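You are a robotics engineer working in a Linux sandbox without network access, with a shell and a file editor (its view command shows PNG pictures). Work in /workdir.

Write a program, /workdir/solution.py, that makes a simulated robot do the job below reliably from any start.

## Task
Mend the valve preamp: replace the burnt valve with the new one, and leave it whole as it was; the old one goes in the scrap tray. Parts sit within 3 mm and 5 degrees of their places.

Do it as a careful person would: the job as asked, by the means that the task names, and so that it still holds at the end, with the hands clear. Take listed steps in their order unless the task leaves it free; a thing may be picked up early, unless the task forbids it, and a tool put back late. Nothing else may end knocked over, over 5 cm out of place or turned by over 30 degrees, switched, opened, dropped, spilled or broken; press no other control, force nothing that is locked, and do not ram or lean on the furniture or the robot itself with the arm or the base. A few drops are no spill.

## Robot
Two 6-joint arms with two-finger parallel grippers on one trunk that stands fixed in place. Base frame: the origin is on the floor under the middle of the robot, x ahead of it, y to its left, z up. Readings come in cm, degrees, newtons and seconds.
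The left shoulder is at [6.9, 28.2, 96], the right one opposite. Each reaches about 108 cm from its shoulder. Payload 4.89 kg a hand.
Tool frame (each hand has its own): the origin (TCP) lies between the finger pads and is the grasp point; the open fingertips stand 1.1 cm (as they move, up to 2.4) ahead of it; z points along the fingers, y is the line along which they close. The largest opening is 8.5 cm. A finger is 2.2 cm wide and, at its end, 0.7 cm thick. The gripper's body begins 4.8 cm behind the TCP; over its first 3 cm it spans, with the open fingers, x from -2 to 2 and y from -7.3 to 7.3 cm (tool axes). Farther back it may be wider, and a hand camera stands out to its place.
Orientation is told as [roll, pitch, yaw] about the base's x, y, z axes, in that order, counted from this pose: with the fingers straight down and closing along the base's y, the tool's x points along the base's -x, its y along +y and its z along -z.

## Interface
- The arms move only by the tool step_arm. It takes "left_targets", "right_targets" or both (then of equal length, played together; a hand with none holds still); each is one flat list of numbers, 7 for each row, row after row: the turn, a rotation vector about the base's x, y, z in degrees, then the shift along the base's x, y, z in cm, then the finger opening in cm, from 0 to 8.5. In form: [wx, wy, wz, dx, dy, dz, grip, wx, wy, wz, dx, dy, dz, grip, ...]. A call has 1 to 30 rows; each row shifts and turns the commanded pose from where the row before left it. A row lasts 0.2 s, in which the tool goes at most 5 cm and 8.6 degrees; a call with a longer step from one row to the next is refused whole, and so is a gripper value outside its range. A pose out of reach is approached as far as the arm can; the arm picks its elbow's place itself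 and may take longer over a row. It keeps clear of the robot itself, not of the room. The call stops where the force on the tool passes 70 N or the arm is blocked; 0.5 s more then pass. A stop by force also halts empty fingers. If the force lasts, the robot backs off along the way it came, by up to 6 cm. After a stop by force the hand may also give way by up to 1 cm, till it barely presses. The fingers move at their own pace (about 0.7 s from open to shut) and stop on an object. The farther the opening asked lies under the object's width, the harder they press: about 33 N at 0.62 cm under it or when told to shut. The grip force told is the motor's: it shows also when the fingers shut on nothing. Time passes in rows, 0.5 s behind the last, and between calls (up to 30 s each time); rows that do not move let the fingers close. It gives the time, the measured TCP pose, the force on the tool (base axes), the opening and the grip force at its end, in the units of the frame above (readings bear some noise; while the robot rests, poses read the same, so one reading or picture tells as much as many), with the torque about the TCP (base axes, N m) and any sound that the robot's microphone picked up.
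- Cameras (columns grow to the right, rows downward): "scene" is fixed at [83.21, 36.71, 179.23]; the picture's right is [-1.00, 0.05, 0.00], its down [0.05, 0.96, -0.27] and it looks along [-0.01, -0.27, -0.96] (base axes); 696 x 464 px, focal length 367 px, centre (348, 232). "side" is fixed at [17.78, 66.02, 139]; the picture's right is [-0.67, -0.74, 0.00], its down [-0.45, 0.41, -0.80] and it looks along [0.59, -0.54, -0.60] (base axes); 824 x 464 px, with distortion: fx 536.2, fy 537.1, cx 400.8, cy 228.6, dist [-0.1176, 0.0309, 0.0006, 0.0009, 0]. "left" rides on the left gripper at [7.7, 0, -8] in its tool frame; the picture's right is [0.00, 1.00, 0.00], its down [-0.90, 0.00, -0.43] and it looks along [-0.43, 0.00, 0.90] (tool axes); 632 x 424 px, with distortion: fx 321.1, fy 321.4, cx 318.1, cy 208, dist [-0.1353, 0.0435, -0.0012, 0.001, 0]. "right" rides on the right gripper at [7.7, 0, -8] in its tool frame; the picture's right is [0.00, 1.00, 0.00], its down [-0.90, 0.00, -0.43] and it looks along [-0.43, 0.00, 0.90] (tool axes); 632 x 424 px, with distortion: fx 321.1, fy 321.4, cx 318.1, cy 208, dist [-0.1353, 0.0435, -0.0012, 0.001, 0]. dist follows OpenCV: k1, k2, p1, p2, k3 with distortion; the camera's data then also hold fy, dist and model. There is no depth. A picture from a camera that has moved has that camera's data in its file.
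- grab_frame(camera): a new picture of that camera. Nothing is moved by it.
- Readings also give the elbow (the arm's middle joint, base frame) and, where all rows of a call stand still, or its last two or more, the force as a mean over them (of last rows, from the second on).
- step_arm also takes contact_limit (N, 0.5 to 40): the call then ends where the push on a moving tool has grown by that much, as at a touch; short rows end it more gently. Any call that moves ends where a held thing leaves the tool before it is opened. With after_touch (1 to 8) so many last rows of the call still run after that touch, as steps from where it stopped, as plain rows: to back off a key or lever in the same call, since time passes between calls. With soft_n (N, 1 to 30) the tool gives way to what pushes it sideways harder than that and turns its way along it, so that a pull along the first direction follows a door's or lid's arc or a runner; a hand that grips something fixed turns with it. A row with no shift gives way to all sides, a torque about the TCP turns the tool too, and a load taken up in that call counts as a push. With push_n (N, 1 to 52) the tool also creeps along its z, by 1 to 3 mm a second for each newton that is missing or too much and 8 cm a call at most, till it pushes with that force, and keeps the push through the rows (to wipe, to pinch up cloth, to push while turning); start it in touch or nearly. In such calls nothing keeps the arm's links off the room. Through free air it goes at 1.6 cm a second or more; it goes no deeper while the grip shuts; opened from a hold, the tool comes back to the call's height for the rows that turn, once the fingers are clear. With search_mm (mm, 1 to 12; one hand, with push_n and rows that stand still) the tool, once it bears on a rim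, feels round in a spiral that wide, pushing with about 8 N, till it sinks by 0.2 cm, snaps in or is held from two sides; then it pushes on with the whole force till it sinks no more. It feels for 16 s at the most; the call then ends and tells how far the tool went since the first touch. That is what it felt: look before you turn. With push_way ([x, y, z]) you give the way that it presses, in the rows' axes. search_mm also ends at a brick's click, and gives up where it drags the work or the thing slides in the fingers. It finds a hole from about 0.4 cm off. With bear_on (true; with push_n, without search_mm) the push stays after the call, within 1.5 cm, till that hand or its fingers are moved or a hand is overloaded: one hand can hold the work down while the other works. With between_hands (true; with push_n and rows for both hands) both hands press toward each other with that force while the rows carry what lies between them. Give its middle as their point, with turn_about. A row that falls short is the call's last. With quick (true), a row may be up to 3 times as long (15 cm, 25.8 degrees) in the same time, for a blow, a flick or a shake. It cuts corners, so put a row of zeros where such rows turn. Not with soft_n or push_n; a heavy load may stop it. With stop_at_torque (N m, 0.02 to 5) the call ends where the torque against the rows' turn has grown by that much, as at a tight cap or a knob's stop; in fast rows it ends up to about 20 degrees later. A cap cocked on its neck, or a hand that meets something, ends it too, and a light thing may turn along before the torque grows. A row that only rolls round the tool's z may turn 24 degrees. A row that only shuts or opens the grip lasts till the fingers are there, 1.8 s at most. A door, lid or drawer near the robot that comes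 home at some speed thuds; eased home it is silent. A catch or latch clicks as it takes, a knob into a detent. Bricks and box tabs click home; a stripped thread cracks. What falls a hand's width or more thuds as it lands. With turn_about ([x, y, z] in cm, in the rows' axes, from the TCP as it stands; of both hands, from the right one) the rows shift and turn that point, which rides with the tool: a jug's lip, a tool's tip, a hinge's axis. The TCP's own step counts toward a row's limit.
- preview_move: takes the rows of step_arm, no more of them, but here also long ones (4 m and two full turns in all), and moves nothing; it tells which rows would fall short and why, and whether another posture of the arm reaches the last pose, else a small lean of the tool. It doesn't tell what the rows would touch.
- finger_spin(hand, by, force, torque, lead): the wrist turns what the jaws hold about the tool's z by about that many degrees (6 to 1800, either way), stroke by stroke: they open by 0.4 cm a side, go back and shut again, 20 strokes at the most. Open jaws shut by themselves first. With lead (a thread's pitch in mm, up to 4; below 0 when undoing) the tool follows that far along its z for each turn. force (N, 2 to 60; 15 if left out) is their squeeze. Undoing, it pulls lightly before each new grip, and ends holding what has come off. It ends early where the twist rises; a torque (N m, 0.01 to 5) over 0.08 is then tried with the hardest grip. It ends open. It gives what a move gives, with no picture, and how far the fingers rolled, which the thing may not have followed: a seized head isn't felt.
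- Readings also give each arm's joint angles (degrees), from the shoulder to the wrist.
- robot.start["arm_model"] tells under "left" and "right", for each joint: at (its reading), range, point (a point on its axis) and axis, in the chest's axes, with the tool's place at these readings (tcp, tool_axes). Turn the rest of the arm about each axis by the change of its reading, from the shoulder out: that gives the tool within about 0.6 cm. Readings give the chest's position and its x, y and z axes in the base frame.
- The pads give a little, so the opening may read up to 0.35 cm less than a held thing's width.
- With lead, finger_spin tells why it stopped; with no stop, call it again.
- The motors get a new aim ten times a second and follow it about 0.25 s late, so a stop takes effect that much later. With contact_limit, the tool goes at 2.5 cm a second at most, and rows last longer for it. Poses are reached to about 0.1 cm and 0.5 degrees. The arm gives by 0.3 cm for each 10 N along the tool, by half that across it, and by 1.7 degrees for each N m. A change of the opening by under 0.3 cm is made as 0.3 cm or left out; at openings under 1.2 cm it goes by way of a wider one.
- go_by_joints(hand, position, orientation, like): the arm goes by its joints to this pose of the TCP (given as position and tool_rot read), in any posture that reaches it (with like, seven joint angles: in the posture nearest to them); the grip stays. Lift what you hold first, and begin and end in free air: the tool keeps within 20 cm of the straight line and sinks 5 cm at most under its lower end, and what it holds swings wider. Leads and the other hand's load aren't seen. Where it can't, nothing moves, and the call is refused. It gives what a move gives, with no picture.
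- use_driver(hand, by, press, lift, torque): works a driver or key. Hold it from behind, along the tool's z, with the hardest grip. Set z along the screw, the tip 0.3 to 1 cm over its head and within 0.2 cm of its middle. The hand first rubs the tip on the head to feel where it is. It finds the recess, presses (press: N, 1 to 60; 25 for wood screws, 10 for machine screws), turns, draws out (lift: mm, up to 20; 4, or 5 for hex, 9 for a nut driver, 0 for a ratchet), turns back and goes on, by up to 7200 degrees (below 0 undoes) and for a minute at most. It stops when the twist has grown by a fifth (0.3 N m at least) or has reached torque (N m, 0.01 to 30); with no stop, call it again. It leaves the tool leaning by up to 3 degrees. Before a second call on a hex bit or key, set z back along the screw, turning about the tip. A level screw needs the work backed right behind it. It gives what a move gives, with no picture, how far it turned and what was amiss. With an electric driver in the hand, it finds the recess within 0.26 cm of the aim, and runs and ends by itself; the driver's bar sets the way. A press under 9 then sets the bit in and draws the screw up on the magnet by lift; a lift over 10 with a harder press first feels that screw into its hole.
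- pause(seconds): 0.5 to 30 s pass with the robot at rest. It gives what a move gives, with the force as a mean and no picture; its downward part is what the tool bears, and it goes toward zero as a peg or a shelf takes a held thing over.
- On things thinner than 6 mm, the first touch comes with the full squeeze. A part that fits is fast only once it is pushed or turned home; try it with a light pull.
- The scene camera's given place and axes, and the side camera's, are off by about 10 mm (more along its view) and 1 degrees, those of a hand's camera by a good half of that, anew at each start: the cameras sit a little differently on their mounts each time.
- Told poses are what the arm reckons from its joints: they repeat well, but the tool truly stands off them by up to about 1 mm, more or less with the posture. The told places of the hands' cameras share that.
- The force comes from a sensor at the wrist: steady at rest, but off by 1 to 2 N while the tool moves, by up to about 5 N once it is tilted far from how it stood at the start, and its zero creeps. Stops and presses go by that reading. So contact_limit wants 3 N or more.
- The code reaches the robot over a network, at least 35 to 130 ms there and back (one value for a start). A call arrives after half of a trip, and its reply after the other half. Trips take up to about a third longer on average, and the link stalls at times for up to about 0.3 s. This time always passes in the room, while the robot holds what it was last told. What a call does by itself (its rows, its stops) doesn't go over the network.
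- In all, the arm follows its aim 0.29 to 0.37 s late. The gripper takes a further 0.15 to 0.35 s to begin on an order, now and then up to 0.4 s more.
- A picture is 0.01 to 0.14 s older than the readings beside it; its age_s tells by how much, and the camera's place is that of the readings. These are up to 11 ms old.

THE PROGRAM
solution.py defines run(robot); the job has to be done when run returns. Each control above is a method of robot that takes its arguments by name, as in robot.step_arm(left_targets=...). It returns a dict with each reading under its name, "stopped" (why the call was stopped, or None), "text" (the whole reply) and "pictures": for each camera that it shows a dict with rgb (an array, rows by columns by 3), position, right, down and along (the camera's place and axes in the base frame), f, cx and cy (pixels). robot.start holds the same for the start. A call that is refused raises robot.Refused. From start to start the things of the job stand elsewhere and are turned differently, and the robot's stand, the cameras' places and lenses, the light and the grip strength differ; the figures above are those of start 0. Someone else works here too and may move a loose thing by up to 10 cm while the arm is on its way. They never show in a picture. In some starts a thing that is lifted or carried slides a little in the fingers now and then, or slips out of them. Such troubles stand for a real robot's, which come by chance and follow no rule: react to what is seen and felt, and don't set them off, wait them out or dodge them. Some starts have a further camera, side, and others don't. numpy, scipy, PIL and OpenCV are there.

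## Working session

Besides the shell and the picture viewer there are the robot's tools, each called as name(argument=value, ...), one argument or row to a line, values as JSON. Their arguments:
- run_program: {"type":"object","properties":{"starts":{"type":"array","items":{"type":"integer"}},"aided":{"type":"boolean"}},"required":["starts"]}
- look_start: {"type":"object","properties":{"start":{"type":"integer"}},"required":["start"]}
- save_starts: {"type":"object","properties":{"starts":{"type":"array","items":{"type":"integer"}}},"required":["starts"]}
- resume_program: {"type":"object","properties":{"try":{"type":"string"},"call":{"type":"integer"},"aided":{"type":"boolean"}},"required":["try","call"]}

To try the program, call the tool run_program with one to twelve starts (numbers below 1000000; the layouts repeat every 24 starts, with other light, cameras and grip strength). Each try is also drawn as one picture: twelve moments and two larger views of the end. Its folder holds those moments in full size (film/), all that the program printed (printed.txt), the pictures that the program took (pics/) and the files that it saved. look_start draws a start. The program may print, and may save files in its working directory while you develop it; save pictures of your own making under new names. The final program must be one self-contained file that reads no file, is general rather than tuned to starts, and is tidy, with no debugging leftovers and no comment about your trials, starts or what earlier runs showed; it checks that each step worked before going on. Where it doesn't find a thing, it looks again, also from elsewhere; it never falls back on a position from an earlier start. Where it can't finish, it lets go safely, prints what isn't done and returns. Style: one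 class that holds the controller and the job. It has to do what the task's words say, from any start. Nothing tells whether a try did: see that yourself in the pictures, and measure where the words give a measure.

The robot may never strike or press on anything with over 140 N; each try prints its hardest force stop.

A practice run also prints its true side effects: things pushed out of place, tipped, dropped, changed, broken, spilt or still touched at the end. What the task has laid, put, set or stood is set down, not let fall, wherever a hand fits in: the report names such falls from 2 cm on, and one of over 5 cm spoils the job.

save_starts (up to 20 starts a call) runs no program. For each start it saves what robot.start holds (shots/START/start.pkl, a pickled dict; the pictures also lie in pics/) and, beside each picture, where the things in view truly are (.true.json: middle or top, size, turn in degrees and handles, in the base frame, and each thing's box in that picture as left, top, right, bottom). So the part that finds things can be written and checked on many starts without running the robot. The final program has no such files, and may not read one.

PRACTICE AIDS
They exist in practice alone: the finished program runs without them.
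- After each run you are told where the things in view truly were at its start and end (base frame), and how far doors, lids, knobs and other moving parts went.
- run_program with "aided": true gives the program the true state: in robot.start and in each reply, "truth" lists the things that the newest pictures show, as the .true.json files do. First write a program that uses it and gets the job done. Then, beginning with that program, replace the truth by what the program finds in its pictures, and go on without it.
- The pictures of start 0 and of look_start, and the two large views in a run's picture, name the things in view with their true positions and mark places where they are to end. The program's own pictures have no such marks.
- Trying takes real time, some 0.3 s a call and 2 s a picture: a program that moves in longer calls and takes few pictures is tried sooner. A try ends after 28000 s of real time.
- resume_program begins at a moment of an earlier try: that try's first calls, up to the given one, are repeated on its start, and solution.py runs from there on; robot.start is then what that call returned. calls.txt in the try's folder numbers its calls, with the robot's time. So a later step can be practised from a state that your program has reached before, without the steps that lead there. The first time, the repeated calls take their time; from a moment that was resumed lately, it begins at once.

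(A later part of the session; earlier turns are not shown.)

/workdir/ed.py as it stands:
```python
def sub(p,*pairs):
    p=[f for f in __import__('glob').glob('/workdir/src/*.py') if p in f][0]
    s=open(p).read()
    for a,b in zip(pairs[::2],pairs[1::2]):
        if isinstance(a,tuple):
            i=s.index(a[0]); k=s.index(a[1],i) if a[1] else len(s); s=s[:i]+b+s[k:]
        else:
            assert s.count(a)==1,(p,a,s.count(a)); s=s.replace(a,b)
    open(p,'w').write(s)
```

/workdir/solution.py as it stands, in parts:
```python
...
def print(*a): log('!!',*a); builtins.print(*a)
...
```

```bash
cd /workdir && cat src/60_hand.py dev.py; cat t/res.py
```

```text
    # ------------------------------------------------------------------ handling

    def pick(self, grip):
        """Look once more at a part that is loose, take hold of it and lift it clear."""
        hand, part, planned = grip.hand, grip.part, grip.part.pose
        self.stand_aside(HANDS[hand == "left"])
        self.set_opening(hand, OPEN)
        self.go_over(hand, grip.take, HOVER)
        if not part.seated:
            self.confirm(part, self.snap(hand))
        take, rise = part.pose @ np.linalg.inv(planned) @ grip.take, part.lift if self.over_seat(part) else 3.0
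        if np.linalg.norm(take[:3, 3] - grip.take[:3, 3]) > 0.6:
            raise RuntimeError("it has moved")
        self.set_opening(hand, grip.opening)
        way = unit(Z - take[2, 1] * take[:3, 1])
        self.follow(hand, [shifted(take, (HOVER - 1.5) * way)])
        blocked = self.lower(hand, take[2, 3], 6, way) > take[2, 3] + 0.3
        if not blocked:
            self.follow(hand, [take])
            self.set_opening(hand, 0)
        part.last, part.pose, part.seated = part.pose, None, False
        if blocked or abs(self.width(hand) - grip.width) > 0.45:
            self.set_opening(hand, grip.opening)
            self.follow(hand, [shifted(take, HOVER * way)], pace=3.0)
            self.failed.append(take)
            raise RuntimeError("the fingers did not get round it")
        if part is self.shield:
            grip.pose = np.linalg.inv(part.last) @ take
        self.hold = grip
        self.rise(hand, 1.0, pace=0.5)
        self.rise(hand, rise - 1.0, pace=2.0)

    def go_over(self, hand, pose, rise):
        """Travel to a point over a chosen tool pose; if there is no way, that pose is shunned from then on."""
        try:
            self.travel(hand, shifted(pose, rise * Z))
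        except RuntimeError:
            self.failed.append(pose)
            raise

    def over_seat(self, part):
        return np.linalg.norm(self.middle(part)[:2] - (self.amp @ part.seat)[:2, 3]) < 3

    def held_pose(self):
        return self.tool(self.hold.hand) @ np.linalg.inv(self.hold.pose)

    def lose_hold(self):
        self.hold.part.last, self.hold = self.held_pose(), None

    def let_go(self, rise):
        """Open the fingers a little and rise off the part, which stays as it is."""
        grip = self.hold
        grip.part.pose = self.held_pose()
        self.lose_hold()
        self.set_opening(grip.hand, grip.opening)
        self.rise(grip.hand, rise, pace=2.0)

    def check_hold(self, view):
        """See whether the part has slid between the pads, a little any way or far down, and reckon with that."""
        grip, part, axes = self.hold, self.hold.part, view.tool[:3, :3]
        if self.end_on(part, grip.pose):
            return
        expected = view.tool @ np.linalg.inv(grip.pose)
        blur = 0.31 if part.lies else 0.21
        seen, kept = self.sharpen([view], part, expected, (blur, 0.11, blur, 0, 0, 0), 0.1, 2, axes)
        downs = unit(np.linspace(-grip.take[2, :3], -axes[2], 7) * (1, 0, 1))
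        far = (np.arange(1, 3.7, 0.1)[:, None, None] * downs).reshape(-1, 1, 3) + np.outer((-0.1, 0, 0.1), X)
        slides = np.vstack([self.ground((0, 0), 1, 0.1, 0).reshape(-1, 3)[:, (0, 2, 1)], far.reshape(-1, 3)])
        poses = shifted(expected, (slides + Y * (axes[:, 1] @ (seen - expected)[:3, 3])) @ axes.T)
        scores = self.scores([view], part, poses, 0.05) - 0.02 * np.linalg.norm(slides, axis=-1)
        slid, score = self.sharpen([view], part, poses[np.argmax(scores)], (0.11, 0.11, 0.11, 0, 0, 0), 0.1, 2, axes)
        if score > kept + 0.1:
            grip.pose = np.linalg.inv(slid) @ view.tool

    def place_for(self, places, rise, like=None):
        """The tool pose for the easiest of the places; a little over it if the fingers would touch first."""
        grip = self.hold
        poses, costs = places(grip.part)
        for over in (0, 0.5, 1.0):
            give = self.easiest(grip.hand, grip, shifted(poses, over * Z), costs, rise, like)[1]
            if give is not None:
                return shifted(give, -over * Z)
        raise RuntimeError("it cannot be brought there as it is held")

    def bring_over(self, places, rise, like=None):
        """Carry the held part over the easiest of its places and look; the tool pose that puts it there."""
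        hand, give = self.hold.hand, self.place_for(places, rise, like)
        for _ in range(3):
            self.go_over(hand, give, rise)
            view = self.snap(hand)
            self.check_hold(view)
            if places == self.tray_places:
                self.check_tray(view)
            planned, give = give, self.place_for(places, rise, give)
            if np.linalg.norm(give[:3, 3] - planned[:3, 3]) < 0.5 and np.abs(give - planned)[:3, :3].max() < 0.03:
                self.follow(hand, [shifted(give, rise * Z)])
                return give
        raise RuntimeError("it does not keep still in the fingers")

    def put_down(self, places):
        """Lower the held part till the desk or the tray bears it, let go, and see that it stays there."""
        hand, part = self.hold.hand, self.hold.part
        give = self.bring_over(places, PUT_HOVER)
        early = self.lower(hand, give[2, 3] - 3.0, 3.5) - give[2, 3]
        if early > 1.0:
            # Either something lies there or the part hangs lower than was thought: allow for both.
            self.map.bare[np.linalg.norm(self.map.cells - self.middle(part, self.held_pose()), axis=-1) < 6] = 0
            self.hold.pose = self.hold.pose @ frame(early * give[2, :3])
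            self.rise(hand, PUT_HOVER)
            raise RuntimeError("it met something before it was down")
        planned = give @ np.linalg.inv(self.hold.pose)
        self.let_go(HOVER)
        part.pose, part.askew = planned, False
        self.set_opening(hand, OPEN)
        self.confirm(part, self.snap(hand))

    def check_tray(self, view):
        try:
            self.confirm(self.tray, view)
        except RuntimeError:
            self.find(self.tray)

    def put_in_seat(self):
        """Lower the held part into its seat, let go and push it home."""
        hand, part, self.heard = self.hold.hand, self.hold.part, ""
        turned_as_before = self.amp @ part.seat @ self.hold.pose if part is self.shield else None
        give = self.bring_over(self.seat_place, part.lift, turned_as_before)
        rest = give[2, 3] + part.loose
        if part is self.new:
            # The pins go in by only half a centimetre, so the socket's rim is touched first, for its height.
            beside = shifted(give, 0.55 * give[:3, 1])
            self.follow(hand, [shifted(beside, 1.6 * Z)])
            rest = self.lower(hand, rest - 0.5, 4) - SOCKET_DEPTH
            self.follow(hand, [shifted(at, (rest + 1.0 - give[2, 3]) * Z) for at in (beside, give)])
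        if not self.feel_in(hand, rest):
            self.rise(hand, part.lift, pace=1.0)
            raise RuntimeError("it does not find its way in")
        offset = (self.tool(hand)[:3, 3] - give[:3, 3]) * (1, 1, 0)
        self.let_go(HOVER)
        part.pose = self.amp @ part.seat
        if "snap" not in self.heard:
            self.press(hand, part, offset)
        part.seated = True

    def feel_in(self, hand, rest):
        """Lower the tool to the height at which its part rests in the seat, feeling round where it meets a rim."""
        for _ in range(5):
            proud = self.lower(hand, rest - 0.7, 5) - rest
            if proud < 0.2:
                return True
            start = self.tool(hand)
            self.send(hand, [np.zeros(6)] * 2, push_n=10, search_mm=5, push_way=[0, 0, -1])
            went = (self.tool(hand) - start)[:3, 3]
            snug = "held from two sides" in self.reply["text"] and np.linalg.norm(went) < 0.12
            if "snap" in self.heard or snug and proud < 1:
                return True
            if went[2] > -0.15:
                other_side = shifted(start, -0.12 * unit(went))
                self.follow(hand, [shifted(at, 0.3 * Z) for at in (self.tool(hand), other_side)])
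        return False

    def press(self, hand, part, offset):
        """Push on the part's top with the fingertips, harder and harder, till it snaps home."""
        top = carry(part.pose, part.size[2] * Z) + offset
        tools = []
        for tilt, spin in product((0, 6, -6, 12, -12, 20, -20), range(0, 360, 15) if part.round else (90, 270)):
            axes = part.pose[:3, :3] @ turn(Z, spin) @ turn(Y, tilt) @ TOOL_DOWN
            lowest = -1.1 * np.sign(tilt and axes[2, 0]) * bool(part.press)
            tools.append(frame(top - axes @ (lowest, 0, self.fingertip(part.press)), axes))
        tools = np.array(tools)
        joints, room = self.joints_for(hand, shifted(tools, 2 * Z))
        free = (room > 0) & (self.clearance(hand, tools, part.press, [part, self.new]) > 0.5)
        if not free.any():
            raise RuntimeError("its top is out of reach")
        twist = np.abs(joints[:, 5] - self.joints_for(hand, self.tool(hand))[0][5])
        cost = angle_between(tools[:, :3, 2], -Z) + twist / 100
        touch = tools[np.argmin(np.where(free, cost, np.inf))]
        self.set_opening(hand, part.press)
        self.travel(hand, shifted(touch, 2.5 * Z))
        idle = self.force(hand)[2]
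        proud = self.lower(hand, touch[2, 3] - 0.7, 4) - touch[2, 3]
        for _ in range(20):
            if abs(proud) > 0.5 or "snap" in self.heard or self.force(hand)[2] - idle > HARDEST_PUSH:
                break
            self.send(hand, [(0, 0, 0, 0, 0, -0.2)])
        self.follow(hand, [shifted(touch, 3 * Z)], pace=1.0)
        if "snap" not in self.heard:
            # The socket keeps a valve or a shield in line, but the cage may stand anywhere on its clips.
            part.last = shifted(part.pose, max(proud, 0) * Z)
            part.pose = part.last if part.round else None
            raise RuntimeError("it does not snap home")

    def plan_move(self, part, places):
        """The grip to take a part with, and whether it goes straight to its place, not by way of the desk."""
        rise = part.lift if places == self.seat_place else PUT_HOVER
        to_seat = angle_between(part.pose[:3, 2], Z) > 20 and places == self.seat_place
        direct = None if to_seat and part.askew else self.choose_grip(part, places, rise)
        if direct is None or to_seat and direct.effort > 4:
            relay = self.choose_grip(part, self.parking, PUT_HOVER)
            if relay is not None and (direct is None or relay.effort + 1 < direct.effort):
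                return relay, False
        if direct is None:
            part.last, part.pose, part.seated = part.pose, None, False
            raise RuntimeError("no hand can get at it")
        return direct, True

    def move_part(self, part, places, arrived):
        """Take a part to one of its places. Where that goes wrong, find it again or take hold anew."""
        for _ in range(TRIES):
            try:
                if self.hold is not None:
                    self.put_down(self.parking)
                    part.last, part.pose = part.pose, None
                if part.pose is None:
                    self.find(part)
                if arrived(part):
                    return
                grip, direct = self.plan_move(part, places)
                self.pick(grip)
                if direct and places == self.seat_place:
                    self.put_in_seat()
                else:
                    self.put_down(places if direct else self.parking)
                if arrived(part):
                    return
            except RuntimeError as trouble:
                print(f"{part.name}: {trouble}")
        raise RuntimeError(f"the {part.name} could not be moved to its place")

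    # ------------------------------------------------------------------ the job

    def look_round(self):
        self.find_preamp()
        self.draw_map()
        self.find(self.tray)
        self.find(self.new)
        self.draw_map()

    def off_preamp(self, part):
        balls = carry(part.pose, self.body(part))
        return distance_to(box(self.amp, DECK + (0, 0, 20)), balls).min() > 2.5 and not self.in_tray(part)

    def in_tray(self, part):
        return distance_to(self.shape(self.tray), self.middle(part)) < 0

    def take_off(self, part):
        self.move_part(part, self.parking, self.off_preamp)

    def scrap(self, part):
        self.move_part(part, self.tray_places, self.in_tray)

    def put_on(self, part):
        self.move_part(part, self.seat_place, lambda part: part.seated)

    def run(self):
        steps = [("look at the work", self.look_round),
                 ("take off the cage", lambda: self.take_off(self.cage)),
                 ("find the burnt valve", self.find_burnt),
                 ("take off its shield", lambda: self.take_off(self.shield)),
                 ("put the burnt valve in the scrap tray", lambda: self.scrap(self.burnt)),
                 ("plug in the new valve", lambda: self.put_on(self.new)),
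                 ("put the shield back", lambda: self.put_on(self.shield)),
                 ("put the cage back", lambda: self.put_on(self.cage))]
        try:
            while steps:
                steps[0][1]()
                steps.pop(0)
            print("The preamp is mended.")
        except (RuntimeError, self.robot.Refused) as trouble:
            print(f"Stopped, because {trouble}. Not done: {'; '.join(name for name, _ in steps)}.")
        self.clear_hands()

    def clear_hands(self):
        """Set down what is still held, and take both arms out of the way."""
        with suppress(RuntimeError):
            if self.hold is not None:
                self.put_down(self.parking)
        with suppress(RuntimeError):
            if self.hold is not None:
                self.lower(self.hold.hand, self.desk, 3.5)
                self.let_go(HOVER)
        for hand in HANDS:
            with suppress(RuntimeError):
                self.stand_aside(hand)


def run(robot):
    ValveJob(robot).run()


import pickle, time, traceback, builtins
LOG=open('log.txt','w')
def log(*a): builtins.print(*a,file=LOG,flush=True)
np.set_printoptions(precision=2,suppress=True,linewidth=200)
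class Spy:
    def __init__(s,r): s.r=r; s.start=r.start; s.Refused=r.Refused; s.truth=r.start.get('truth'); s.n=0
    def __getattr__(s,k):
        f=getattr(s.r,k)
        def g(**kw):
            rep=f(**kw); s.n+=1
            if k=='grab_frame': s.truth=rep.get('truth')
            if k=='step_arm':
                h='left' if 'left_targets' in kw else 'right'; o={a:b for a,b in kw.items() if 'targets' not in a}
                ex=[x[:150].replace('tool went since the first touch','') for x in rep['text'].split('\n') if x.startswith(('heard','the '))]
                if o or ex or rep['stopped'] or (len(kw[h+'_targets'])==7 and (kw[h+'_targets'][5]==-.2 or kw[h+'_targets']==[0]*7)):
                    log(f'      #{s.n} t{rep["t"]:.0f}',h[0],rep[h+'_position'],rep[h+'_tool_rot'],'F',rep[h+'_wrist_force'],'w',rep[h+'_width'],*o.values(),(rep['stopped'] or '').split(': ',1)[-1][:60].replace('the force on the tool changed by as much as was asked; the c','TOUCH').replace('it sank and bears again, or is held from two sides; the comm','IN'),*ex)
            return rep
        return g
class Dev(ValveJob):
    nv=0; depth=0
    def snap(self,camera):
        v=ValveJob.snap(self,camera); v.n=self.nv; self.nv+=1
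        d=dict(vars(v)); d['rgb']=d['rgb'].astype('u1'); d['truth']=self.robot.truth
        d['state']=dict(amp=self.amp,mount=dict(self.mount),desk=self.desk,socket=self.socket,fixed=self.fixed,hold=self.hold and (self.hold.part.name,self.hold.pose),parts=[(p.pose,p.last,p.seat,p.seated) for p in self.parts])
        pickle.dump(d,open(f'v{v.n:02d}.pkl','wb')); return v
    def err(self,part,pose):
        nm={'cage':'valve cage','shield':'valve shield'}.get(part.name,part.name)
        T=[t for t in self.robot.truth or [] if t['name']==nm and 'centre' in t]
        if not T or pose is None: return ''
        m=self.middle(part,pose); t=min(T,key=lambda t:np.linalg.norm(m-t['centre']))
        return f'err {m-t["centre"]} tilt {angle_between(pose[:3,2],Z):.0f}/{t["tilt"]}'
    def sharpen(self,*a,**k):
        r=ValveJob.sharpen(self,*a,**k); self.sc=getattr(self,'sc',[])[-3:]+[round(r[1],2)]; return r
    def calibrate(self):
        r=ValveJob.calibrate(self); log('calibrate %.2f'%r,self.amp[:3,3],'%.1f'%heading(self.amp[:3,0])); return r
    def measure(self,views,part,pose):
        r=ValveJob.measure(self,views,part,pose); log(f'   measure {part.name} v{views[0].n} %.2f'%r[1],r[2],self.middle(part,r[0]),self.err(part,r[0])); return r
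    def confirm(self,part,v):
        a=part.pose
        try: ValveJob.confirm(self,part,v)
        finally: log(f'   confirm {part.name} v{v.n}','' if part.seated else self.sc[-1],None if part.pose is None else self.middle(part)-self.middle(part,a),self.err(part,part.pose if part.pose is not None else a))
    def check_hold(self,v):
        a=self.hold.pose; ValveJob.check_hold(self,v); p=self.hold.part
        log(f'   hold {p.name} v{v.n}',*self.sc[-3:],'' if np.allclose(a,self.hold.pose) else f'SLID {(self.hold.pose-a)[:3,3]} {angle_between(a[2,:3],self.hold.pose[2,:3]):.0f}',self.err(p,v.tool@np.linalg.inv(self.hold.pose)))
    def choose_grip(self,part,*a):
        t=time.time(); g=ValveJob.choose_grip(self,part,*a)
        log(f' grip {part.name} #{self.robot.n}',g and f'{g.hand} tilt {angle_between(g.pose[:3,2],-Z):.0f}{" WIDE"*bool(g.width>7)} cam {"up" if g.take[2,0]>0 else "down"} open {g.opening:.1f} cost {g.cost:.1f}/{g.effort:.1f} at {g.take[:3,3]}','%.1fs'%(time.time()-t)); return g
    def bring_over(self,*a):
        g=ValveJob.bring_over(self,*a); log('   give',g[:3,3],'tilt %.0f'%angle_between(g[:3,2],-Z)); return g
    def find(self,part):
        log(' find',part.name,f'#{self.robot.n}'); ValveJob.find(self,part)
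    def find_burnt(self):
        ValveJob.find_burnt(self); log(' socket',self.socket)
    def press(self,hand,part,*a):
        log('   press',carry(part.pose,part.size[2]*Z)+self.fingertip(part.press)*Z); ValveJob.press(self,hand,part,*a)
def print(*a): log('!!',*a); builtins.print(*a)
def run(robot):
    j=Dev(Spy(robot))
    try: j.run()
    except Exception: log(traceback.format_exc()); builtins.print('CRASH')
    j.map and pickle.dump(dict(bare=j.map.bare>0,height=j.map.height.astype('f2'),corner=j.map.cells[0,0],empty=j.map.empty),open('map.pkl','wb')); log('end t',j.reply['t'],'calls',j.robot.n,'MB',int(__import__('resource').getrusage(0).ru_maxrss/1e3))
# res.py run view : builds solution.py that restores the job's state of that view and puts the cage on
from off import *
import zlib,base64
run,n,first=sys.argv[1],int(sys.argv[2]),int(sys.argv[3]); d=sorted(glob.glob(f'runs/{run}*'))[0]
j,v=restore(run,first); j.hold=None; j.give_seat(j.cage,SOCKETS[1]); j.views=[loadv(f'{d}/v{k:02d}.pkl') for k in range(first)]; j.draw_map()
k,v=restore(run,n); M=dict(vars(j.map)); del M['apart'],M['cells'],M['ledge']; M['bare']=M['bare']>0; M['height']=M['height'].astype('f2')
S=dict(state=v.state,map=M,ledge0=(j.map.cells@j.amp[:3,0]-j.map.ledge).mean(),start={a:j.robot.start[a] for a in('arm_model','chest position')})
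blob=base64.b64encode(zlib.compress(pickle.dumps(S))).decode(); print(len(blob))
open('solution.py','w').write(src+open('dev.py').read()+f'''
import zlib,base64
S=pickle.loads(zlib.decompress(base64.b64decode("{blob}")))
old_init=Dev.__init__
def init(j,r):
    r.start=dict(S['start'],**r.start); old_init(j,r); T=S['state']
    j.amp,j.mount,j.desk,j.socket,j.fixed=T['amp'],dict(T['mount']),T['desk'],T['socket'],T['fixed']
    for p,(a,b,c,e) in zip(j.parts,T['parts']): p.pose,p.last,p.seat,p.seated=a,b,c,e
    cells=j.ground(j.amp[:3,3],MAP_REACH,MAP_STEP,j.desk); M=S['map']
    j.map=SimpleNamespace(cells=cells,ledge=cells@j.amp[:3,0]-S['ledge0'],bare=np.float32(M['bare']),height=M['height'].astype('f8'),through=M['through'],empty=M['empty']); j.update_map()
    j.opening={{h:-1 for h in HANDS}}
    for h in HANDS: j.set_opening(h,OPEN)
Dev.__init__=init
def go(j):
    {sys.argv[4]}
    j.clear_hands()
Dev.run=go
''')
```

```bash
cd /workdir && ./py t/res.py 021_start3 33 18 "j.put_on(j.cage)" && python3 -c "import ast;ast.parse(open('solution.py').read())"
```

```text
55948
```

resume_program(
  try="021_start3",
  call=213,
  aided=true,
)

```text
start 3: the program ran to its end; ended at 763 s after 147 calls; force stops 0; side effects: none; picture: runs/030_start3/film.png
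truly, at the start (base frame, cm): clear valve middle [82.0, 13.8, 79.0], turned -90.0 degrees; clear valve middle [82.0, 9.0, 79.0], turned -90.0 degrees; new valve middle [96.0, -6.3, 72.0], turned 134.0 degrees; valve shield middle [82.0, 13.8, 79.1], turned -90.0 degrees; valve shield middle [82.0, 9.0, 79.1], turned -90.0 degrees; valve shield middle [82.0, 4.2, 79.1], turned -90.0 degrees; valve cage middle [82.0, 9.0, 79.7], turned -90.0 degrees; burnt valve middle [82.0, 4.2, 79.0], turned -90.0 degrees; scrap tray top [77.0, -12.5, 71.4], turned -90.0 degrees; scrap tray middle [77.0, -12.5, 72.3], turned -90.0 degrees
truly, at the end (base frame, cm): clear valve middle [82.0, 13.8, 79.0], turned -90.0 degrees; clear valve middle [82.0, 9.0, 79.0], turned -90.0 degrees; new valve middle [82.0, 4.2, 79.0], turned -151.0 degrees; valve shield middle [82.0, 13.8, 79.1], turned -90.0 degrees; valve shield middle [82.0, 9.0, 79.1], turned -90.0 degrees; valve shield middle [82.0, 4.2, 79.1], turned -92.0 degrees; valve cage middle [82.0, 9.0, 79.7], turned -90.0 degrees; burnt valve middle [77.1, -12.6, 72.4], turned -30.0 degrees; scrap tray top [77.0, -12.5, 71.4], turned -90.0 degrees; leaflet middle [82.1, 46.8, 80.4], turned -67.0 degrees
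truly, parts that move: test button slides from 0 (shut) to 2 (open) mm: -0 at the start, -0 to -0 on the way, -0 at the end
cage: the cage is not where it was
cage: the fingers did not get round it
```

```bash
cd /workdir && cut -c1-190 runs/030_start3/log.txt | grep -v '^      #' | head -60
```

```text
 find cage #2
   measure cage v3 0.46 True [73.64 10.87 75.57] err [ 0.14 -0.03  0.07] tilt 51/50
   measure cage v3 0.19 False [73.2  10.88 74.87] err [-0.3  -0.02 -0.63] tilt 0/50
   measure cage v3 0.25 True [73.66  9.76 73.16] err [ 0.16 -1.14 -2.34] tilt 102/50
   measure cage v3 0.44 True [73.62 10.88 75.26] err [ 0.12 -0.02 -0.24] tilt 55/50
 grip cage #17 right tilt 90 WIDE cam up open 8.5 cost 6.0/16.5 at [72.23 10.5  77.28] 0.6s
   confirm cage v5 0.36 [-0.1   0.01  0.  ] err [ 0.03 -0.01  0.07] tilt 51/50
   hold cage v6 0.36 0.24 0.24  err [-0.29 -0.03  0.28] tilt 90/90
   give [72.17 25.91 79.28] tilt 45
   confirm cage v7 0.42 [-0.02  0.04  0.  ] err [ 0.17  0.06 -0.03] tilt 90/90
 grip cage #39 left tilt 30 cam up open 6.8 cost 0.1/2.8 at [74.43 24.18 80.69] 0.1s
   confirm cage v8 0.33 None err [ 0.17  0.06 -0.03] tilt 90/90
!! cage: the cage is not where it was
 find cage #45
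   measure cage v12 0.42 True [74.4  25.78 79.46] err [ 0.2  -0.12 -0.24] tilt 90/90
 grip cage #61 right tilt 30 cam down open 6.8 cost 0.1/3.6 at [74.44 24.01 80.48] 0.4s
   confirm cage v14 0.23 [-0.14  0.28  0.  ] err [ 0.06  0.16 -0.24] tilt 90/90
!! cage: the fingers did not get round it
 find cage #74
   measure cage v18 0.48 True [74.38 25.99 79.75] err [ 0.08 -0.01  0.05] tilt 90/90
 grip cage #92 left tilt 30 cam up open 6.8 cost 1.8/4.3 at [74.46 22.61 80.76] 0.5s
   confirm cage v20 0.39 [0.12 0.04 0.  ] err [0.2  0.03 0.05] tilt 90/90
   hold cage v21 0.39 0.26 0.3  err [ 0.09 -0.01  0.51] tilt 0/0
   give [78.46 25.31 78.24] tilt 30
   confirm cage v22 0.44 [0.33 0.02 0.  ] err [ 0.31  0.03 -0.03] tilt 0/0
 grip cage #113 left tilt 0 cam down open 6.8 cost 0.0/0.8 at [79.81 25.33 76.91] 0.0s
   confirm cage v23 0.55 [-0.13 -0.01  0.  ] err [ 0.18  0.02 -0.03] tilt 0/0
   hold cage v24 0.55 0.19 0.19  err [ 0.11 -0.12 -0.04] tilt 0/0
   give [81.89  9.11 81.71] tilt 0
   press [81.89  9.11 85.76]
end t 762.7 calls 147 MB 311
```

```bash
cd /workdir && cat > t/e18.py <<'EOF'
import sys; sys.path.insert(0,'.')
from ed import sub
sub('40_find', "        if part is self.cage:\n            _, pushed", "        if part is self.cage and abs(pose[2, 1]) < 0.7:\n            _, pushed")
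sub('60_hand', "        except (RuntimeError, self.robot.Refused) as trouble:\n            print(f\"Stopped", "        except (RuntimeError, ValueError, IndexError, self.robot.Refused) as trouble:\n            print(f\"Stopped")
EOF
python3 t/e18.py && cat src/*.py > solution.py && awk 'length>120{print FILENAME": "FNR}' src/*.py; python3 -m pyflakes solution.py 2>&1 | head; python3 - <<'EOF'
import ast,re
s=open('/workdir/solution.py').read(); t=ast.parse(s)
names=[n.name for n in ast.walk(t) if isinstance(n,ast.FunctionDef)]+[x.id for n in t.body if isinstance(n,ast.Assign) for y in n.targets for x in ast.walk(y) if isinstance(x,ast.Name)]
print([n for n in names if len(re.findall(r'\b'+n+r'\b',s))<2])
attrs=set(re.findall(r'self\.(\w+) =',s)); print([a for a in attrs if len(re.findall(r'\.'+a+r'\b',s))<2])
EOF
rm -rf src_ok5; cp -r src src_ok5
```

```text
python3.13: No module named pyflakes
['__init__']
[]
```

run_program(
  starts=[103,104,105,106,107,108,109,110,111,112],
)

```text
start 103: the program ran to its end; ended at 487 s after 228 calls; force stops 0; side effects: none; picture: runs/031_start103/film.png
truly, at the start (base frame, cm): clear valve middle [77.0, 13.8, 79.0], turned -90.0 degrees; new valve middle [91.2, -8.0, 72.0], turned 107.0 degrees; valve shield middle [77.0, 13.8, 79.1], turned -90.0 degrees; valve shield middle [77.0, 9.0, 79.1], turned -90.0 degrees; valve shield middle [77.0, 4.2, 79.1], turned -90.0 degrees; valve cage middle [77.0, 9.0, 79.7], turned -90.0 degrees; scrap tray top [72.0, -12.5, 71.4], turned -90.0 degrees; scrap tray middle [72.0, -12.5, 72.3], turned -90.0 degrees; valve holder middle [83.5, -10.5, 71.7], turned -90.0 degrees; felt cleaning block middle [96.0, -20.0, 72.6], turned -78.0 degrees;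 valve preamp middle [80.0, 9.0, 75.9], turned -90.0 degrees; leaflet middle [76.8, 45.0, 80.4], turned -70.0 degrees
truly, at the end (base frame, cm): clear valve middle [77.0, 13.8, 79.0], turned -90.0 degrees; new valve middle [77.0, 4.2, 79.0], turned -141.0 degrees; valve shield middle [77.0, 13.8, 79.1], turned -90.0 degrees; valve shield middle [77.0, 9.0, 79.1], turned -90.0 degrees; valve shield middle [77.0, 4.2, 79.1], turned -88.0 degrees; valve cage middle [77.0, 9.0, 79.7], turned -90.0 degrees; burnt valve middle [71.3, -12.4, 72.5], turned -15.0 degrees; scrap tray top [72.0, -12.5, 71.4], turned -90.0 degrees; leaflet middle [76.8, 45.0, 80.4], turned -70.0 degrees
truly, parts that move: test button slides from 0 (shut) to 2 (open) mm: -0 at the start, -0 to -0 on the way, -0 at the end; ctrl key slides from 0 (shut) to 2 (open) mm: -0 at the start, -0 to -0 on the way, -0 at the end; low c piano key turns from 0 (shut) to 4 (open) degrees: -0 at the start, -0 to -0 on the way, -0 at the end; fn key slides from 0 (shut) to 2 (open) mm: -0 at the start, -0 to -0 on the way, -0 at the end
The preamp is mended.

start 104: the program ran to its end; ended at 364 s after 167 calls; force stops 0; side effects: none; picture: runs/031_start104/film.png
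truly, at the start (base frame, cm): new valve middle [87.3, -13.1, 72.0], turned -142.0 degrees; valve shield middle [87.0, 18.8, 79.1], turned -90.0 degrees; valve shield middle [87.0, 14.0, 79.1], turned -90.0 degrees; valve shield middle [87.0, 9.2, 79.1], turned -90.0 degrees; valve cage middle [87.0, 14.0, 79.7], turned -90.0 degrees; scrap tray top [80.4, -7.7, 71.4], turned -94.0 degrees
truly, at the end (base frame, cm): clear valve middle [87.0, 18.8, 79.0], turned -90.0 degrees; clear valve middle [87.0, 14.0, 79.0], turned -90.0 degrees; new valve middle [87.3, -13.1, 72.0], turned -142.0 degrees; valve shield middle [87.0, 18.8, 79.1], turned -90.0 degrees; valve shield middle [87.0, 14.0, 79.1], turned -90.0 degrees; valve shield middle [87.0, 9.2, 79.1], turned -90.0 degrees; valve cage middle [87.0, 14.0, 79.7], turned -90.0 degrees; burnt valve middle [87.0, 9.2, 79.0], turned -90.0 degrees; scrap tray top [80.4, -7.7, 71.4], turned -94.0 degrees
truly, parts that move: test button slides from 0 (shut) to 2 (open) mm: -0 at the start, -0 to -0 on the way, -0 at the end
cage: no hand can get at it
cage: no hand can get at it
cage: no hand can get at it
cage: no hand can get at it
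cage: no hand can get at it
cage: no hand can get at it
cage: no hand can get at it
cage: no hand can get at it
Stopped, because the cage could not be moved to its place. Not done: take off the cage; find the burnt valve; take off its shield; put the burnt valve in the scrap tray; plug in the new valve; put the shield back; put the cage back.

start 105: the program ran to its end; ended at 545 s after 265 calls; force stops 0; side effects: none; picture: runs/031_start105/film.png
truly, at the start (base frame, cm): clear valve middle [82.0, 8.8, 79.0], turned -90.0 degrees; clear valve middle [82.0, 4.0, 79.0], turned -90.0 degrees; new valve middle [95.0, -11.6, 72.4], turned 37.0 degrees; valve shield middle [82.0, 8.8, 79.1], turned -90.0 degrees; valve shield middle [82.0, 4.0, 79.1], turned -90.0 degrees; valve shield middle [82.0, -0.8, 79.1], turned -90.0 degrees; valve cage middle [82.0, 4.0, 79.7], turned -90.0 degrees; burnt valve middle [82.0, -0.8, 79.0], turned -90.0 degrees; scrap tray top [77.0, -17.5, 71.4], turned -90.0 degrees; scrap tray middle [77.0, -17.5, 72.3], turned -90.0 degrees; leaflet middle [81.2, 38.4, 80.4], turned -70.0 degrees
truly, at the end (base frame, cm): clear valve middle [82.0, 8.8, 79.0], turned -90.0 degrees; clear valve middle [82.0, 4.0, 79.0], turned -90.0 degrees; new valve middle [82.0, -0.8, 79.0], turned -132.0 degrees; valve shield middle [82.0, 8.8, 79.1], turned -90.0 degrees; valve shield middle [82.0, 4.0, 79.1], turned -90.0 degrees; valve shield middle [82.0, -0.8, 79.1], turned -91.0 degrees; valve cage middle [82.0, 4.0, 79.7], turned -90.0 degrees; burnt valve middle [77.1, -17.5, 72.4], turned -15.0 degrees; scrap tray top [77.0, -17.5, 71.4], turned -90.0 degrees; leaflet middle [81.2, 38.4, 80.4], turned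 -70.0 degrees
truly, parts that move: test button slides from 0 (shut) to 2 (open) mm: -0 at the start, -0 to -0 on the way, -0 at the end; ctrl key slides from 0 (shut) to 2 (open) mm: -0 at the start, -0 to -0 on the way, -0 at the end; fn key slides from 0 (shut) to 2 (open) mm: -0 at the start, -0 to -0 on the way, -0 at the end; shift key slides from 0 (shut) to 2 (open) mm: -0 at the start, -0 to -0 on the way, -0 at the end
new valve: the new valve is not where it was
The preamp is mended.

start 106: the program ran to its end; ended at 539 s after 253 calls; force stops 0; side effects: none; picture: runs/031_start106/film.png
truly, at the start (base frame, cm): clear valve middle [87.0, 8.8, 79.0], turned -90.0 degrees; clear valve middle [87.0, 4.0, 79.0], turned -90.0 degrees; new valve middle [95.8, -24.9, 72.0], turned -53.0 degrees; valve shield middle [87.0, 8.8, 79.1], turned -90.0 degrees; valve shield middle [87.0, 4.0, 79.1], turned -90.0 degrees; valve shield middle [87.0, -0.8, 79.1], turned -90.0 degrees; valve cage middle [87.0, 4.0, 79.7], turned -90.0 degrees; burnt valve middle [87.0, -0.8, 79.0], turned -90.0 degrees; scrap tray top [82.0, -17.5, 71.4], turned -90.0 degrees; scrap tray middle [82.0, -17.5, 72.3], turned -90.0 degrees
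truly, at the end (base frame, cm): clear valve middle [87.0, 8.8, 79.0], turned -90.0 degrees; clear valve middle [87.0, 4.0, 79.0], turned -90.0 degrees; new valve middle [87.0, -0.8, 79.0], turned -153.0 degrees; valve shield middle [87.0, 8.8, 79.1], turned -90.0 degrees; valve shield middle [87.0, 4.0, 79.1], turned -90.0 degrees; valve shield middle [87.0, -0.8, 79.1], turned -93.0 degrees; valve cage middle [87.0, 4.0, 79.7], turned -90.0 degrees; burnt valve middle [82.1, -17.5, 72.4], turned -15.0 degrees; scrap tray top [82.0, -17.5, 71.4], turned -90.0 degrees
truly, parts that move: test button slides from 0 (shut) to 2 (open) mm: -0 at the start, -0 to -0 on the way, -0 at the end; ctrl key slides from 0 (shut) to 2 (open) mm: -0 at the start, -0 to -0 on the way, -0 at the end; shift key slides from 0 (shut) to 2 (open) mm: -0 at the start, -0 to -0 on the way, -0 at the end; low c piano key turns from 0 (shut) to 4 (open) degrees: -0 at the start, -0 to -0 on the way, -0 at the end; fn key slides from 0 (shut) to 2 (open) mm: -0 at the start, -0 to -0 on the way, -0 at the end
The preamp is mended.

start 107: the program ran to its end; ended at 365 s after 167 calls; force stops 0; side effects: none; picture: runs/031_start107/film.png
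truly, at the start (base frame, cm): clear valve middle [87.0, 18.8, 79.0], turned -90.0 degrees; clear valve middle [87.0, 14.0, 79.0], turned -90.0 degrees; new valve middle [91.7, -10.9, 72.0], turned 74.0 degrees; valve shield middle [87.0, 18.8, 79.1], turned -90.0 degrees; valve shield middle [87.0, 14.0, 79.1], turned -90.0 degrees; valve shield middle [87.0, 9.2, 79.1], turned -90.0 degrees; valve cage middle [87.0, 14.0, 79.7], turned -90.0 degrees; burnt valve middle [87.0, 9.2, 79.0], turned -90.0 degrees; scrap tray top [82.0, -7.5, 71.4], turned -90.0 degrees; scrap tray middle [82.0, -7.5, 72.3], turned -90.0 degrees
truly, at the end (base frame, cm): clear valve middle [87.0, 18.8, 79.0], turned -90.0 degrees; clear valve middle [87.0, 14.0, 79.0], turned -90.0 degrees; new valve middle [91.7, -10.9, 72.0], turned 74.0 degrees; valve shield middle [87.0, 18.8, 79.1], turned -90.0 degrees; valve shield middle [87.0, 14.0, 79.1], turned -90.0 degrees; valve shield middle [87.0, 9.2, 79.1], turned -90.0 degrees; valve cage middle [87.0, 14.0, 79.7], turned -90.0 degrees; burnt valve middle [87.0, 9.2, 79.0], turned -90.0 degrees; scrap tray top [82.0, -7.5, 71.4], turned -90.0 degrees
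truly, parts that move: test button slides from 0 (shut) to 2 (open) mm: -0 at the start, -0 to -0 on the way, -0 at the end
cage: no hand can get at it
cage: no hand can get at it
cage: no hand can get at it
cage: no hand can get at it
cage: no hand can get at it
cage: no hand can get at it
cage: no hand can get at it
cage: no hand can get at it
Stopped, because the cage could not be moved to its place. Not done: take off the cage; find the burnt valve; take off its shield; put the burnt valve in the scrap tray; plug in the new valve; put the shield back; put the cage back.

start 108: the program ran to its end; ended at 517 s after 236 calls; force stops 0; side effects: none; picture: runs/031_start108/film.png
truly, at the start (base frame, cm): clear valve middle [87.0, 8.8, 79.0], turned -90.0 degrees; clear valve middle [87.0, 4.0, 79.0], turned -90.0 degrees; new valve middle [79.3, 8.5, 72.0], turned -108.0 degrees; valve shield middle [87.0, 8.8, 79.1], turned -90.0 degrees; valve shield middle [87.0, 4.0, 79.1], turned -90.0 degrees; valve shield middle [87.0, -0.8, 79.1], turned -90.0 degrees; valve cage middle [87.0, 4.0, 79.7], turned -90.0 degrees; burnt valve middle [87.0, -0.8, 79.0], turned -90.0 degrees; scrap tray top [82.0, -17.5, 71.4], turned -90.0 degrees; leaflet middle [86.2, 40.7, 80.4], turned -69.0 degrees
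truly, at the end (base frame, cm): clear valve middle [87.0, 8.8, 79.0], turned -90.0 degrees; clear valve middle [87.0, 4.0, 79.0], turned -90.0 degrees; new valve middle [87.0, -0.8, 79.0], turned -151.0 degrees; valve shield middle [87.0, 8.8, 79.1], turned -90.0 degrees; valve shield middle [87.0, 4.0, 79.1], turned -90.0 degrees; valve shield middle [87.0, -0.8, 79.1], turned -89.0 degrees; valve cage middle [87.0, 4.0, 79.7], turned -90.0 degrees; burnt valve middle [82.0, -17.6, 72.4], turned -15.0 degrees; scrap tray top [82.0, -17.5, 71.4], turned -90.0 degrees
truly, parts that move: test button slides from 0 (shut) to 2 (open) mm: -0 at the start, -0 to -0 on the way, -0 at the end; ctrl key slides from 0 (shut) to 2 (open) mm: -0 at the start, -0 to -0 on the way, -0 at the end; fn key slides from 0 (shut) to 2 (open) mm: -0 at the start, -0 to -0 on the way, -0 at the end; low c piano key turns from 0 (shut) to 4 (open) degrees: -0 at the start, -0 to -0 on the way, -0 at the end
The preamp is mended.

start 109: the program ran to its end; ended at 578 s after 268 calls; force stops 0; side effects: none; picture: runs/031_start109/film.png
truly, at the start (base frame, cm): new valve middle [70.1, 10.1, 72.0], turned -19.0 degrees; valve shield middle [77.0, 23.8, 79.1], turned -90.0 degrees; valve shield middle [77.0, 19.0, 79.1], turned -90.0 degrees; valve shield middle [77.0, 14.2, 79.1], turned -90.0 degrees; valve cage middle [77.0, 19.0, 79.7], turned -90.0 degrees; burnt valve middle [77.0, 14.2, 79.0], turned -90.0 degrees; scrap tray top [72.0, -2.5, 71.4], turned -90.0 degrees; leaflet middle [81.7, 51.9, 80.4], turned -90.0 degrees; scrap tray middle [72.0, -2.5, 72.3], turned -90.0 degrees
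truly, at the end (base frame, cm): clear valve middle [77.0, 23.8, 79.0], turned -90.0 degrees; clear valve middle [77.0, 19.0, 79.0], turned -90.0 degrees; new valve middle [77.0, 14.2, 79.0], turned -102.0 degrees; valve shield middle [77.0, 23.8, 79.1], turned -90.0 degrees; valve shield middle [77.0, 19.0, 79.1], turned -90.0 degrees; valve shield middle [77.0, 14.2, 79.1], turned -90.0 degrees; valve cage middle [77.0, 19.0, 79.7], turned -90.0 degrees; burnt valve middle [71.9, -2.6, 72.4], turned -15.0 degrees; scrap tray top [72.0, -2.5, 71.4], turned -90.0 degrees; leaflet middle [81.7, 51.9, 80.4], turned -90.0 degrees
truly, parts that move: test button slides from 0 (shut) to 2 (open) mm: -0 at the start, -0 to -0 on the way, -0 at the end; ctrl key slides from 0 (shut) to 2 (open) mm: -0 at the start, -0 to -0 on the way, -0 at the end; low c piano key turns from 0 (shut) to 4 (open) degrees: -0 at the start, -0 to -0 on the way, -0 at the end; shift key slides from 0 (shut) to 2 (open) mm: -0 at the start, -0 to -0 on the way, -0 at the end; caps key slides from 0 (shut) to 2 (open) mm: -0 at the start, -0 to -0 on the way, -0 at the end; low c sharp piano key turns from 0 (shut) to 4 (open) degrees: -0 at the start, -0 to -0 on the way, -0 at the end; fn key slides from 0 (shut) to 2 (open) mm: -0 at the start, -0 to -0 on the way, -0 at the end; low d piano key turns from 0 (shut) to 4 (open) degrees: -0 at the start, -0 to -0 on the way, -0 at the end
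cage: the cage is not where it was
The preamp is mended.

start 110: the program ran to its end; ended at 524 s after 243 calls; force stops 0; side effects: none; picture: runs/031_start110/film.png
truly, at the start (base frame, cm): new valve middle [91.7, -16.7, 72.1], turned -123.0 degrees; valve shield middle [82.0, 13.8, 79.1], turned -90.0 degrees; valve shield middle [82.0, 9.0, 79.1], turned -90.0 degrees; valve shield middle [82.0, 4.2, 79.1], turned -90.0 degrees; valve cage middle [82.0, 9.0, 79.7], turned -90.0 degrees; scrap tray top [77.0, -12.5, 71.4], turned -90.0 degrees
truly, at the end (base frame, cm): clear valve middle [82.0, 13.8, 79.0], turned -90.0 degrees; clear valve middle [82.0, 9.0, 79.0], turned -90.0 degrees; new valve middle [82.0, 4.2, 79.0], turned -42.0 degrees; valve shield middle [82.0, 13.8, 79.1], turned -90.0 degrees; valve shield middle [82.0, 9.0, 79.1], turned -90.0 degrees; valve shield middle [82.0, 4.2, 79.1], turned -91.0 degrees; valve cage middle [82.0, 9.0, 79.7], turned -90.0 degrees; burnt valve middle [77.1, -12.5, 72.4], turned -15.0 degrees; scrap tray top [77.0, -12.5, 71.4], turned -90.0 degrees; leaflet middle [81.0, 43.2, 80.4], turned -68.0 degrees
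truly, parts that move: test button slides from 0 (shut) to 2 (open) mm: -0 at the start, -0 to -0 on the way, -0 at the end; ctrl key slides from 0 (shut) to 2 (open) mm: -0 at the start, -0 to -0 on the way, -0 at the end; low c piano key turns from 0 (shut) to 4 (open) degrees: -0 at the start, -0 to -0 on the way, -0 at the end; fn key slides from 0 (shut) to 2 (open) mm: -0 at the start, -0 to -0 on the way, -0 at the end; shift key slides from 0 (shut) to 2 (open) mm: -0 at the start, -0 to -0 on the way, -0 at the end
The preamp is mended.

start 111: the program ran to its end; ended at 574 s after 254 calls; force stops 0; side effects: none; picture: runs/031_start111/film.png
truly, at the start (base frame, cm): new valve middle [74.6, 11.2, 72.0], turned 34.0 degrees; valve shield middle [82.0, 13.8, 79.1], turned -90.0 degrees; valve shield middle [82.0, 9.0, 79.1], turned -90.0 degrees; valve shield middle [82.0, 4.2, 79.1], turned -90.0 degrees; valve cage middle [82.0, 9.0, 79.7], turned -90.0 degrees; scrap tray top [77.0, -12.5, 71.4], turned -90.0 degrees; leaflet middle [81.7, 42.0, 80.4], turned -70.0 degrees; scrap tray middle [77.0, -12.5, 72.3], turned -90.0 degrees
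truly, at the end (base frame, cm): clear valve middle [82.0, 13.8, 79.0], turned -90.0 degrees; clear valve middle [82.0, 9.0, 79.0], turned -90.0 degrees; new valve middle [82.0, 4.2, 79.0], turned -104.0 degrees; valve shield middle [82.0, 13.8, 79.1], turned -90.0 degrees; valve shield middle [82.0, 9.0, 79.1], turned -90.0 degrees; valve shield middle [82.0, 4.2, 79.1], turned -91.0 degrees; valve cage middle [82.0, 9.0, 79.7], turned -90.0 degrees; burnt valve middle [77.1, -12.5, 72.4], turned -15.0 degrees; scrap tray top [77.0, -12.5, 71.4], turned -90.0 degrees; leaflet middle [81.7, 42.0, 80.4], turned -70.0 degrees
truly, parts that move: test button slides from 0 (shut) to 2 (open) mm: -0 at the start, -0 to -0 on the way, -0 at the end; ctrl key slides from 0 (shut) to 2 (open) mm: -0 at the start, -0 to -0 on the way, -0 at the end; low c piano key turns from 0 (shut) to 4 (open) degrees: -0 at the start, -0 to -0 on the way, -0 at the end; shift key slides from 0 (shut) to 2 (open) mm: -0 at the start, -0 to -0 on the way, -0 at the end; caps key slides from 0 (shut) to 2 (open) mm: -0 at the start, -0 to -0 on the way, -0 at the end; fn key slides from 0 (shut) to 2 (open) mm: -0 at the start, -0 to -0 on the way, -0 at the end
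new valve: the new valve is not where it was
The preamp is mended.

start 112: the program ran to its end; ended at 742 s after 399 calls; force stops 0; side effects: none; picture: runs/031_start112/film.png
truly, at the start (base frame, cm): new valve middle [96.5, 2.2, 72.0], turned -9.0 degrees; valve shield middle [87.0, 23.8, 79.1], turned -90.0 degrees; valve shield middle [87.0, 19.0, 79.1], turned -90.0 degrees; valve shield middle [87.0, 14.2, 79.1], turned -90.0 degrees; valve cage middle [87.0, 19.0, 79.7], turned -90.0 degrees; scrap tray top [82.0, -2.5, 71.4], turned -90.0 degrees; leaflet middle [86.8, 53.6, 80.4], turned -71.0 degrees; scrap tray middle [82.0, -2.5, 72.3], turned -90.0 degrees; valve preamp middle [90.0, 19.0, 75.9], turned -90.0 degrees
truly, at the end (base frame, cm): clear valve middle [87.0, 23.8, 79.0], turned -90.0 degrees; clear valve middle [87.0, 19.0, 79.0], turned -90.0 degrees; new valve middle [87.0, 14.2, 79.0], turned -137.0 degrees; valve shield middle [87.0, 23.8, 79.1], turned -90.0 degrees; valve shield middle [87.0, 19.0, 79.1], turned -90.0 degrees; valve shield middle [87.0, 14.2, 79.1], turned -90.0 degrees; valve cage middle [93.6, -18.7, 74.9], turned -15.0 degrees; burnt valve middle [82.1, -2.4, 72.4], turned 15.0 degrees; scrap tray top [82.0, -2.5, 71.4], turned -90.0 degrees
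truly, parts that move: test button slides from 0 (shut) to 2 (open) mm: -0 at the start, -0 to -0 on the way, -0 at the end; ctrl key slides from 0 (shut) to 2 (open) mm: -0 at the start, -0 to -0 on the way, -0 at the end; low c piano key turns from 0 (shut) to 4 (open) degrees: -0 at the start, -0 to -0 on the way, -0 at the end; fn key slides from 0 (shut) to 2 (open) mm: -0 at the start, -0 to -0 on the way, -0 at the end; shift key slides from 0 (shut) to 2 (open) mm: -0 at the start, -0 to -0 on the way, -0 at the end; low d piano key turns from 0 (shut) to 4 (open) degrees: -0 at the start, -0 to -0 on the way, -0 at the end; low c sharp piano key turns from 0 (shut) to 4 (open) degrees: -0 at the start, -0 to -0 on the way, -0 at the end
Stopped, because the cage could not be moved to its place. Not done: put the cage back.
```

```bash
cd /workdir && cat runs/031_start112/printed.txt; cat src/*.py dev.py > solution.py
```

```text
Stopped, because the cage could not be moved to its place. Not done: put the cage back.
```

run_program(
  starts=[104,107,112],
  aided=true,
)

```text
start 104: the program ran to its end; ended at 367 s after 167 calls; force stops 0; side effects: none; picture: runs/032_start104/film.png
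truly, at the start (base frame, cm): new valve middle [87.3, -13.1, 72.0], turned -142.0 degrees; valve shield middle [87.0, 18.8, 79.1], turned -90.0 degrees; valve shield middle [87.0, 14.0, 79.1], turned -90.0 degrees; valve shield middle [87.0, 9.2, 79.1], turned -90.0 degrees; valve cage middle [87.0, 14.0, 79.7], turned -90.0 degrees; scrap tray top [80.4, -7.7, 71.4], turned -94.0 degrees
truly, at the end (base frame, cm): clear valve middle [87.0, 18.8, 79.0], turned -90.0 degrees; clear valve middle [87.0, 14.0, 79.0], turned -90.0 degrees; new valve middle [87.3, -13.1, 72.0], turned -142.0 degrees; valve shield middle [87.0, 18.8, 79.1], turned -90.0 degrees; valve shield middle [87.0, 14.0, 79.1], turned -90.0 degrees; valve shield middle [87.0, 9.2, 79.1], turned -90.0 degrees; valve cage middle [87.0, 14.0, 79.7], turned -90.0 degrees; burnt valve middle [87.0, 9.2, 79.0], turned -90.0 degrees; scrap tray top [80.4, -7.7, 71.4], turned -94.0 degrees
truly, parts that move: test button slides from 0 (shut) to 2 (open) mm: -0 at the start, -0 to -0 on the way, -0 at the end
cage: no hand can get at it
cage: no hand can get at it
cage: no hand can get at it
cage: no hand can get at it
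cage: no hand can get at it
cage: no hand can get at it
cage: no hand can get at it
cage: no hand can get at it
Stopped, because the cage could not be moved to its place. Not done: take off the cage; find the burnt valve; take off its shield; put the burnt valve in the scrap tray; plug in the new valve; put the shield back; put the cage back.

start 107: the program ran to its end; ended at 368 s after 167 calls; force stops 0; side effects: none; picture: runs/032_start107/film.png
truly, at the start (base frame, cm): clear valve middle [87.0, 18.8, 79.0], turned -90.0 degrees; clear valve middle [87.0, 14.0, 79.0], turned -90.0 degrees; new valve middle [91.7, -10.9, 72.0], turned 74.0 degrees; valve shield middle [87.0, 18.8, 79.1], turned -90.0 degrees; valve shield middle [87.0, 14.0, 79.1], turned -90.0 degrees; valve shield middle [87.0, 9.2, 79.1], turned -90.0 degrees; valve cage middle [87.0, 14.0, 79.7], turned -90.0 degrees; burnt valve middle [87.0, 9.2, 79.0], turned -90.0 degrees; scrap tray top [82.0, -7.5, 71.4], turned -90.0 degrees; scrap tray middle [82.0, -7.5, 72.3], turned -90.0 degrees
truly, at the end (base frame, cm): clear valve middle [87.0, 18.8, 79.0], turned -90.0 degrees; clear valve middle [87.0, 14.0, 79.0], turned -90.0 degrees; new valve middle [91.7, -10.9, 72.0], turned 74.0 degrees; valve shield middle [87.0, 18.8, 79.1], turned -90.0 degrees; valve shield middle [87.0, 14.0, 79.1], turned -90.0 degrees; valve shield middle [87.0, 9.2, 79.1], turned -90.0 degrees; valve cage middle [87.0, 14.0, 79.7], turned -90.0 degrees; burnt valve middle [87.0, 9.2, 79.0], turned -90.0 degrees; scrap tray top [82.0, -7.5, 71.4], turned -90.0 degrees
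truly, parts that move: test button slides from 0 (shut) to 2 (open) mm: -0 at the start, -0 to -0 on the way, -0 at the end
cage: no hand can get at it
cage: no hand can get at it
cage: no hand can get at it
cage: no hand can get at it
cage: no hand can get at it
cage: no hand can get at it
cage: no hand can get at it
cage: no hand can get at it
Stopped, because the cage could not be moved to its place. Not done: take off the cage; find the burnt valve; take off its shield; put the burnt valve in the scrap tray; plug in the new valve; put the shield back; put the cage back.

start 112: the program ran to its end; ended at 770 s after 400 calls; force stops 0; side effects: none; picture: runs/032_start112/film.png
truly, at the start (base frame, cm): new valve middle [96.5, 2.2, 72.0], turned -9.0 degrees; valve shield middle [87.0, 23.8, 79.1], turned -90.0 degrees; valve shield middle [87.0, 19.0, 79.1], turned -90.0 degrees; valve shield middle [87.0, 14.2, 79.1], turned -90.0 degrees; valve cage middle [87.0, 19.0, 79.7], turned -90.0 degrees; scrap tray top [82.0, -2.5, 71.4], turned -90.0 degrees; leaflet middle [86.8, 53.6, 80.4], turned -71.0 degrees; scrap tray middle [82.0, -2.5, 72.3], turned -90.0 degrees; valve preamp middle [90.0, 19.0, 75.9], turned -90.0 degrees
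truly, at the end (base frame, cm): clear valve middle [87.0, 23.8, 79.0], turned -90.0 degrees; clear valve middle [87.0, 19.0, 79.0], turned -90.0 degrees; new valve middle [87.0, 14.2, 79.0], turned -137.0 degrees; valve shield middle [87.0, 23.8, 79.1], turned -90.0 degrees; valve shield middle [87.0, 19.0, 79.1], turned -90.0 degrees; valve shield middle [87.0, 14.2, 79.1], turned -93.0 degrees; valve cage middle [87.4, -19.7, 74.9], turned -165.0 degrees; burnt valve middle [82.1, -2.5, 72.4], turned 15.0 degrees; scrap tray top [82.0, -2.5, 71.4], turned -90.0 degrees
truly, parts that move: test button slides from 0 (shut) to 2 (open) mm: -0 at the start, -0 to -0 on the way, -0 at the end; ctrl key slides from 0 (shut) to 2 (open) mm: -0 at the start, -0 to -0 on the way, -0 at the end; low c piano key turns from 0 (shut) to 4 (open) degrees: -0 at the start, -0 to -0 on the way, -0 at the end; fn key slides from 0 (shut) to 2 (open) mm: -0 at the start, -0 to -0 on the way, -0 at the end; shift key slides from 0 (shut) to 2 (open) mm: -0 at the start, -0 to -0 on the way, -0 at the end; low d piano key turns from 0 (shut) to 4 (open) degrees: -0 at the start, -0 to -0 on the way, -0 at the end; low c sharp piano key turns from 0 (shut) to 4 (open) degrees: -0 at the start, -0 to -0 on the way, -0 at the end
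cage: it slipped out of the fingers
Stopped, because the cage could not be moved to its place. Not done: put the cage back.
```

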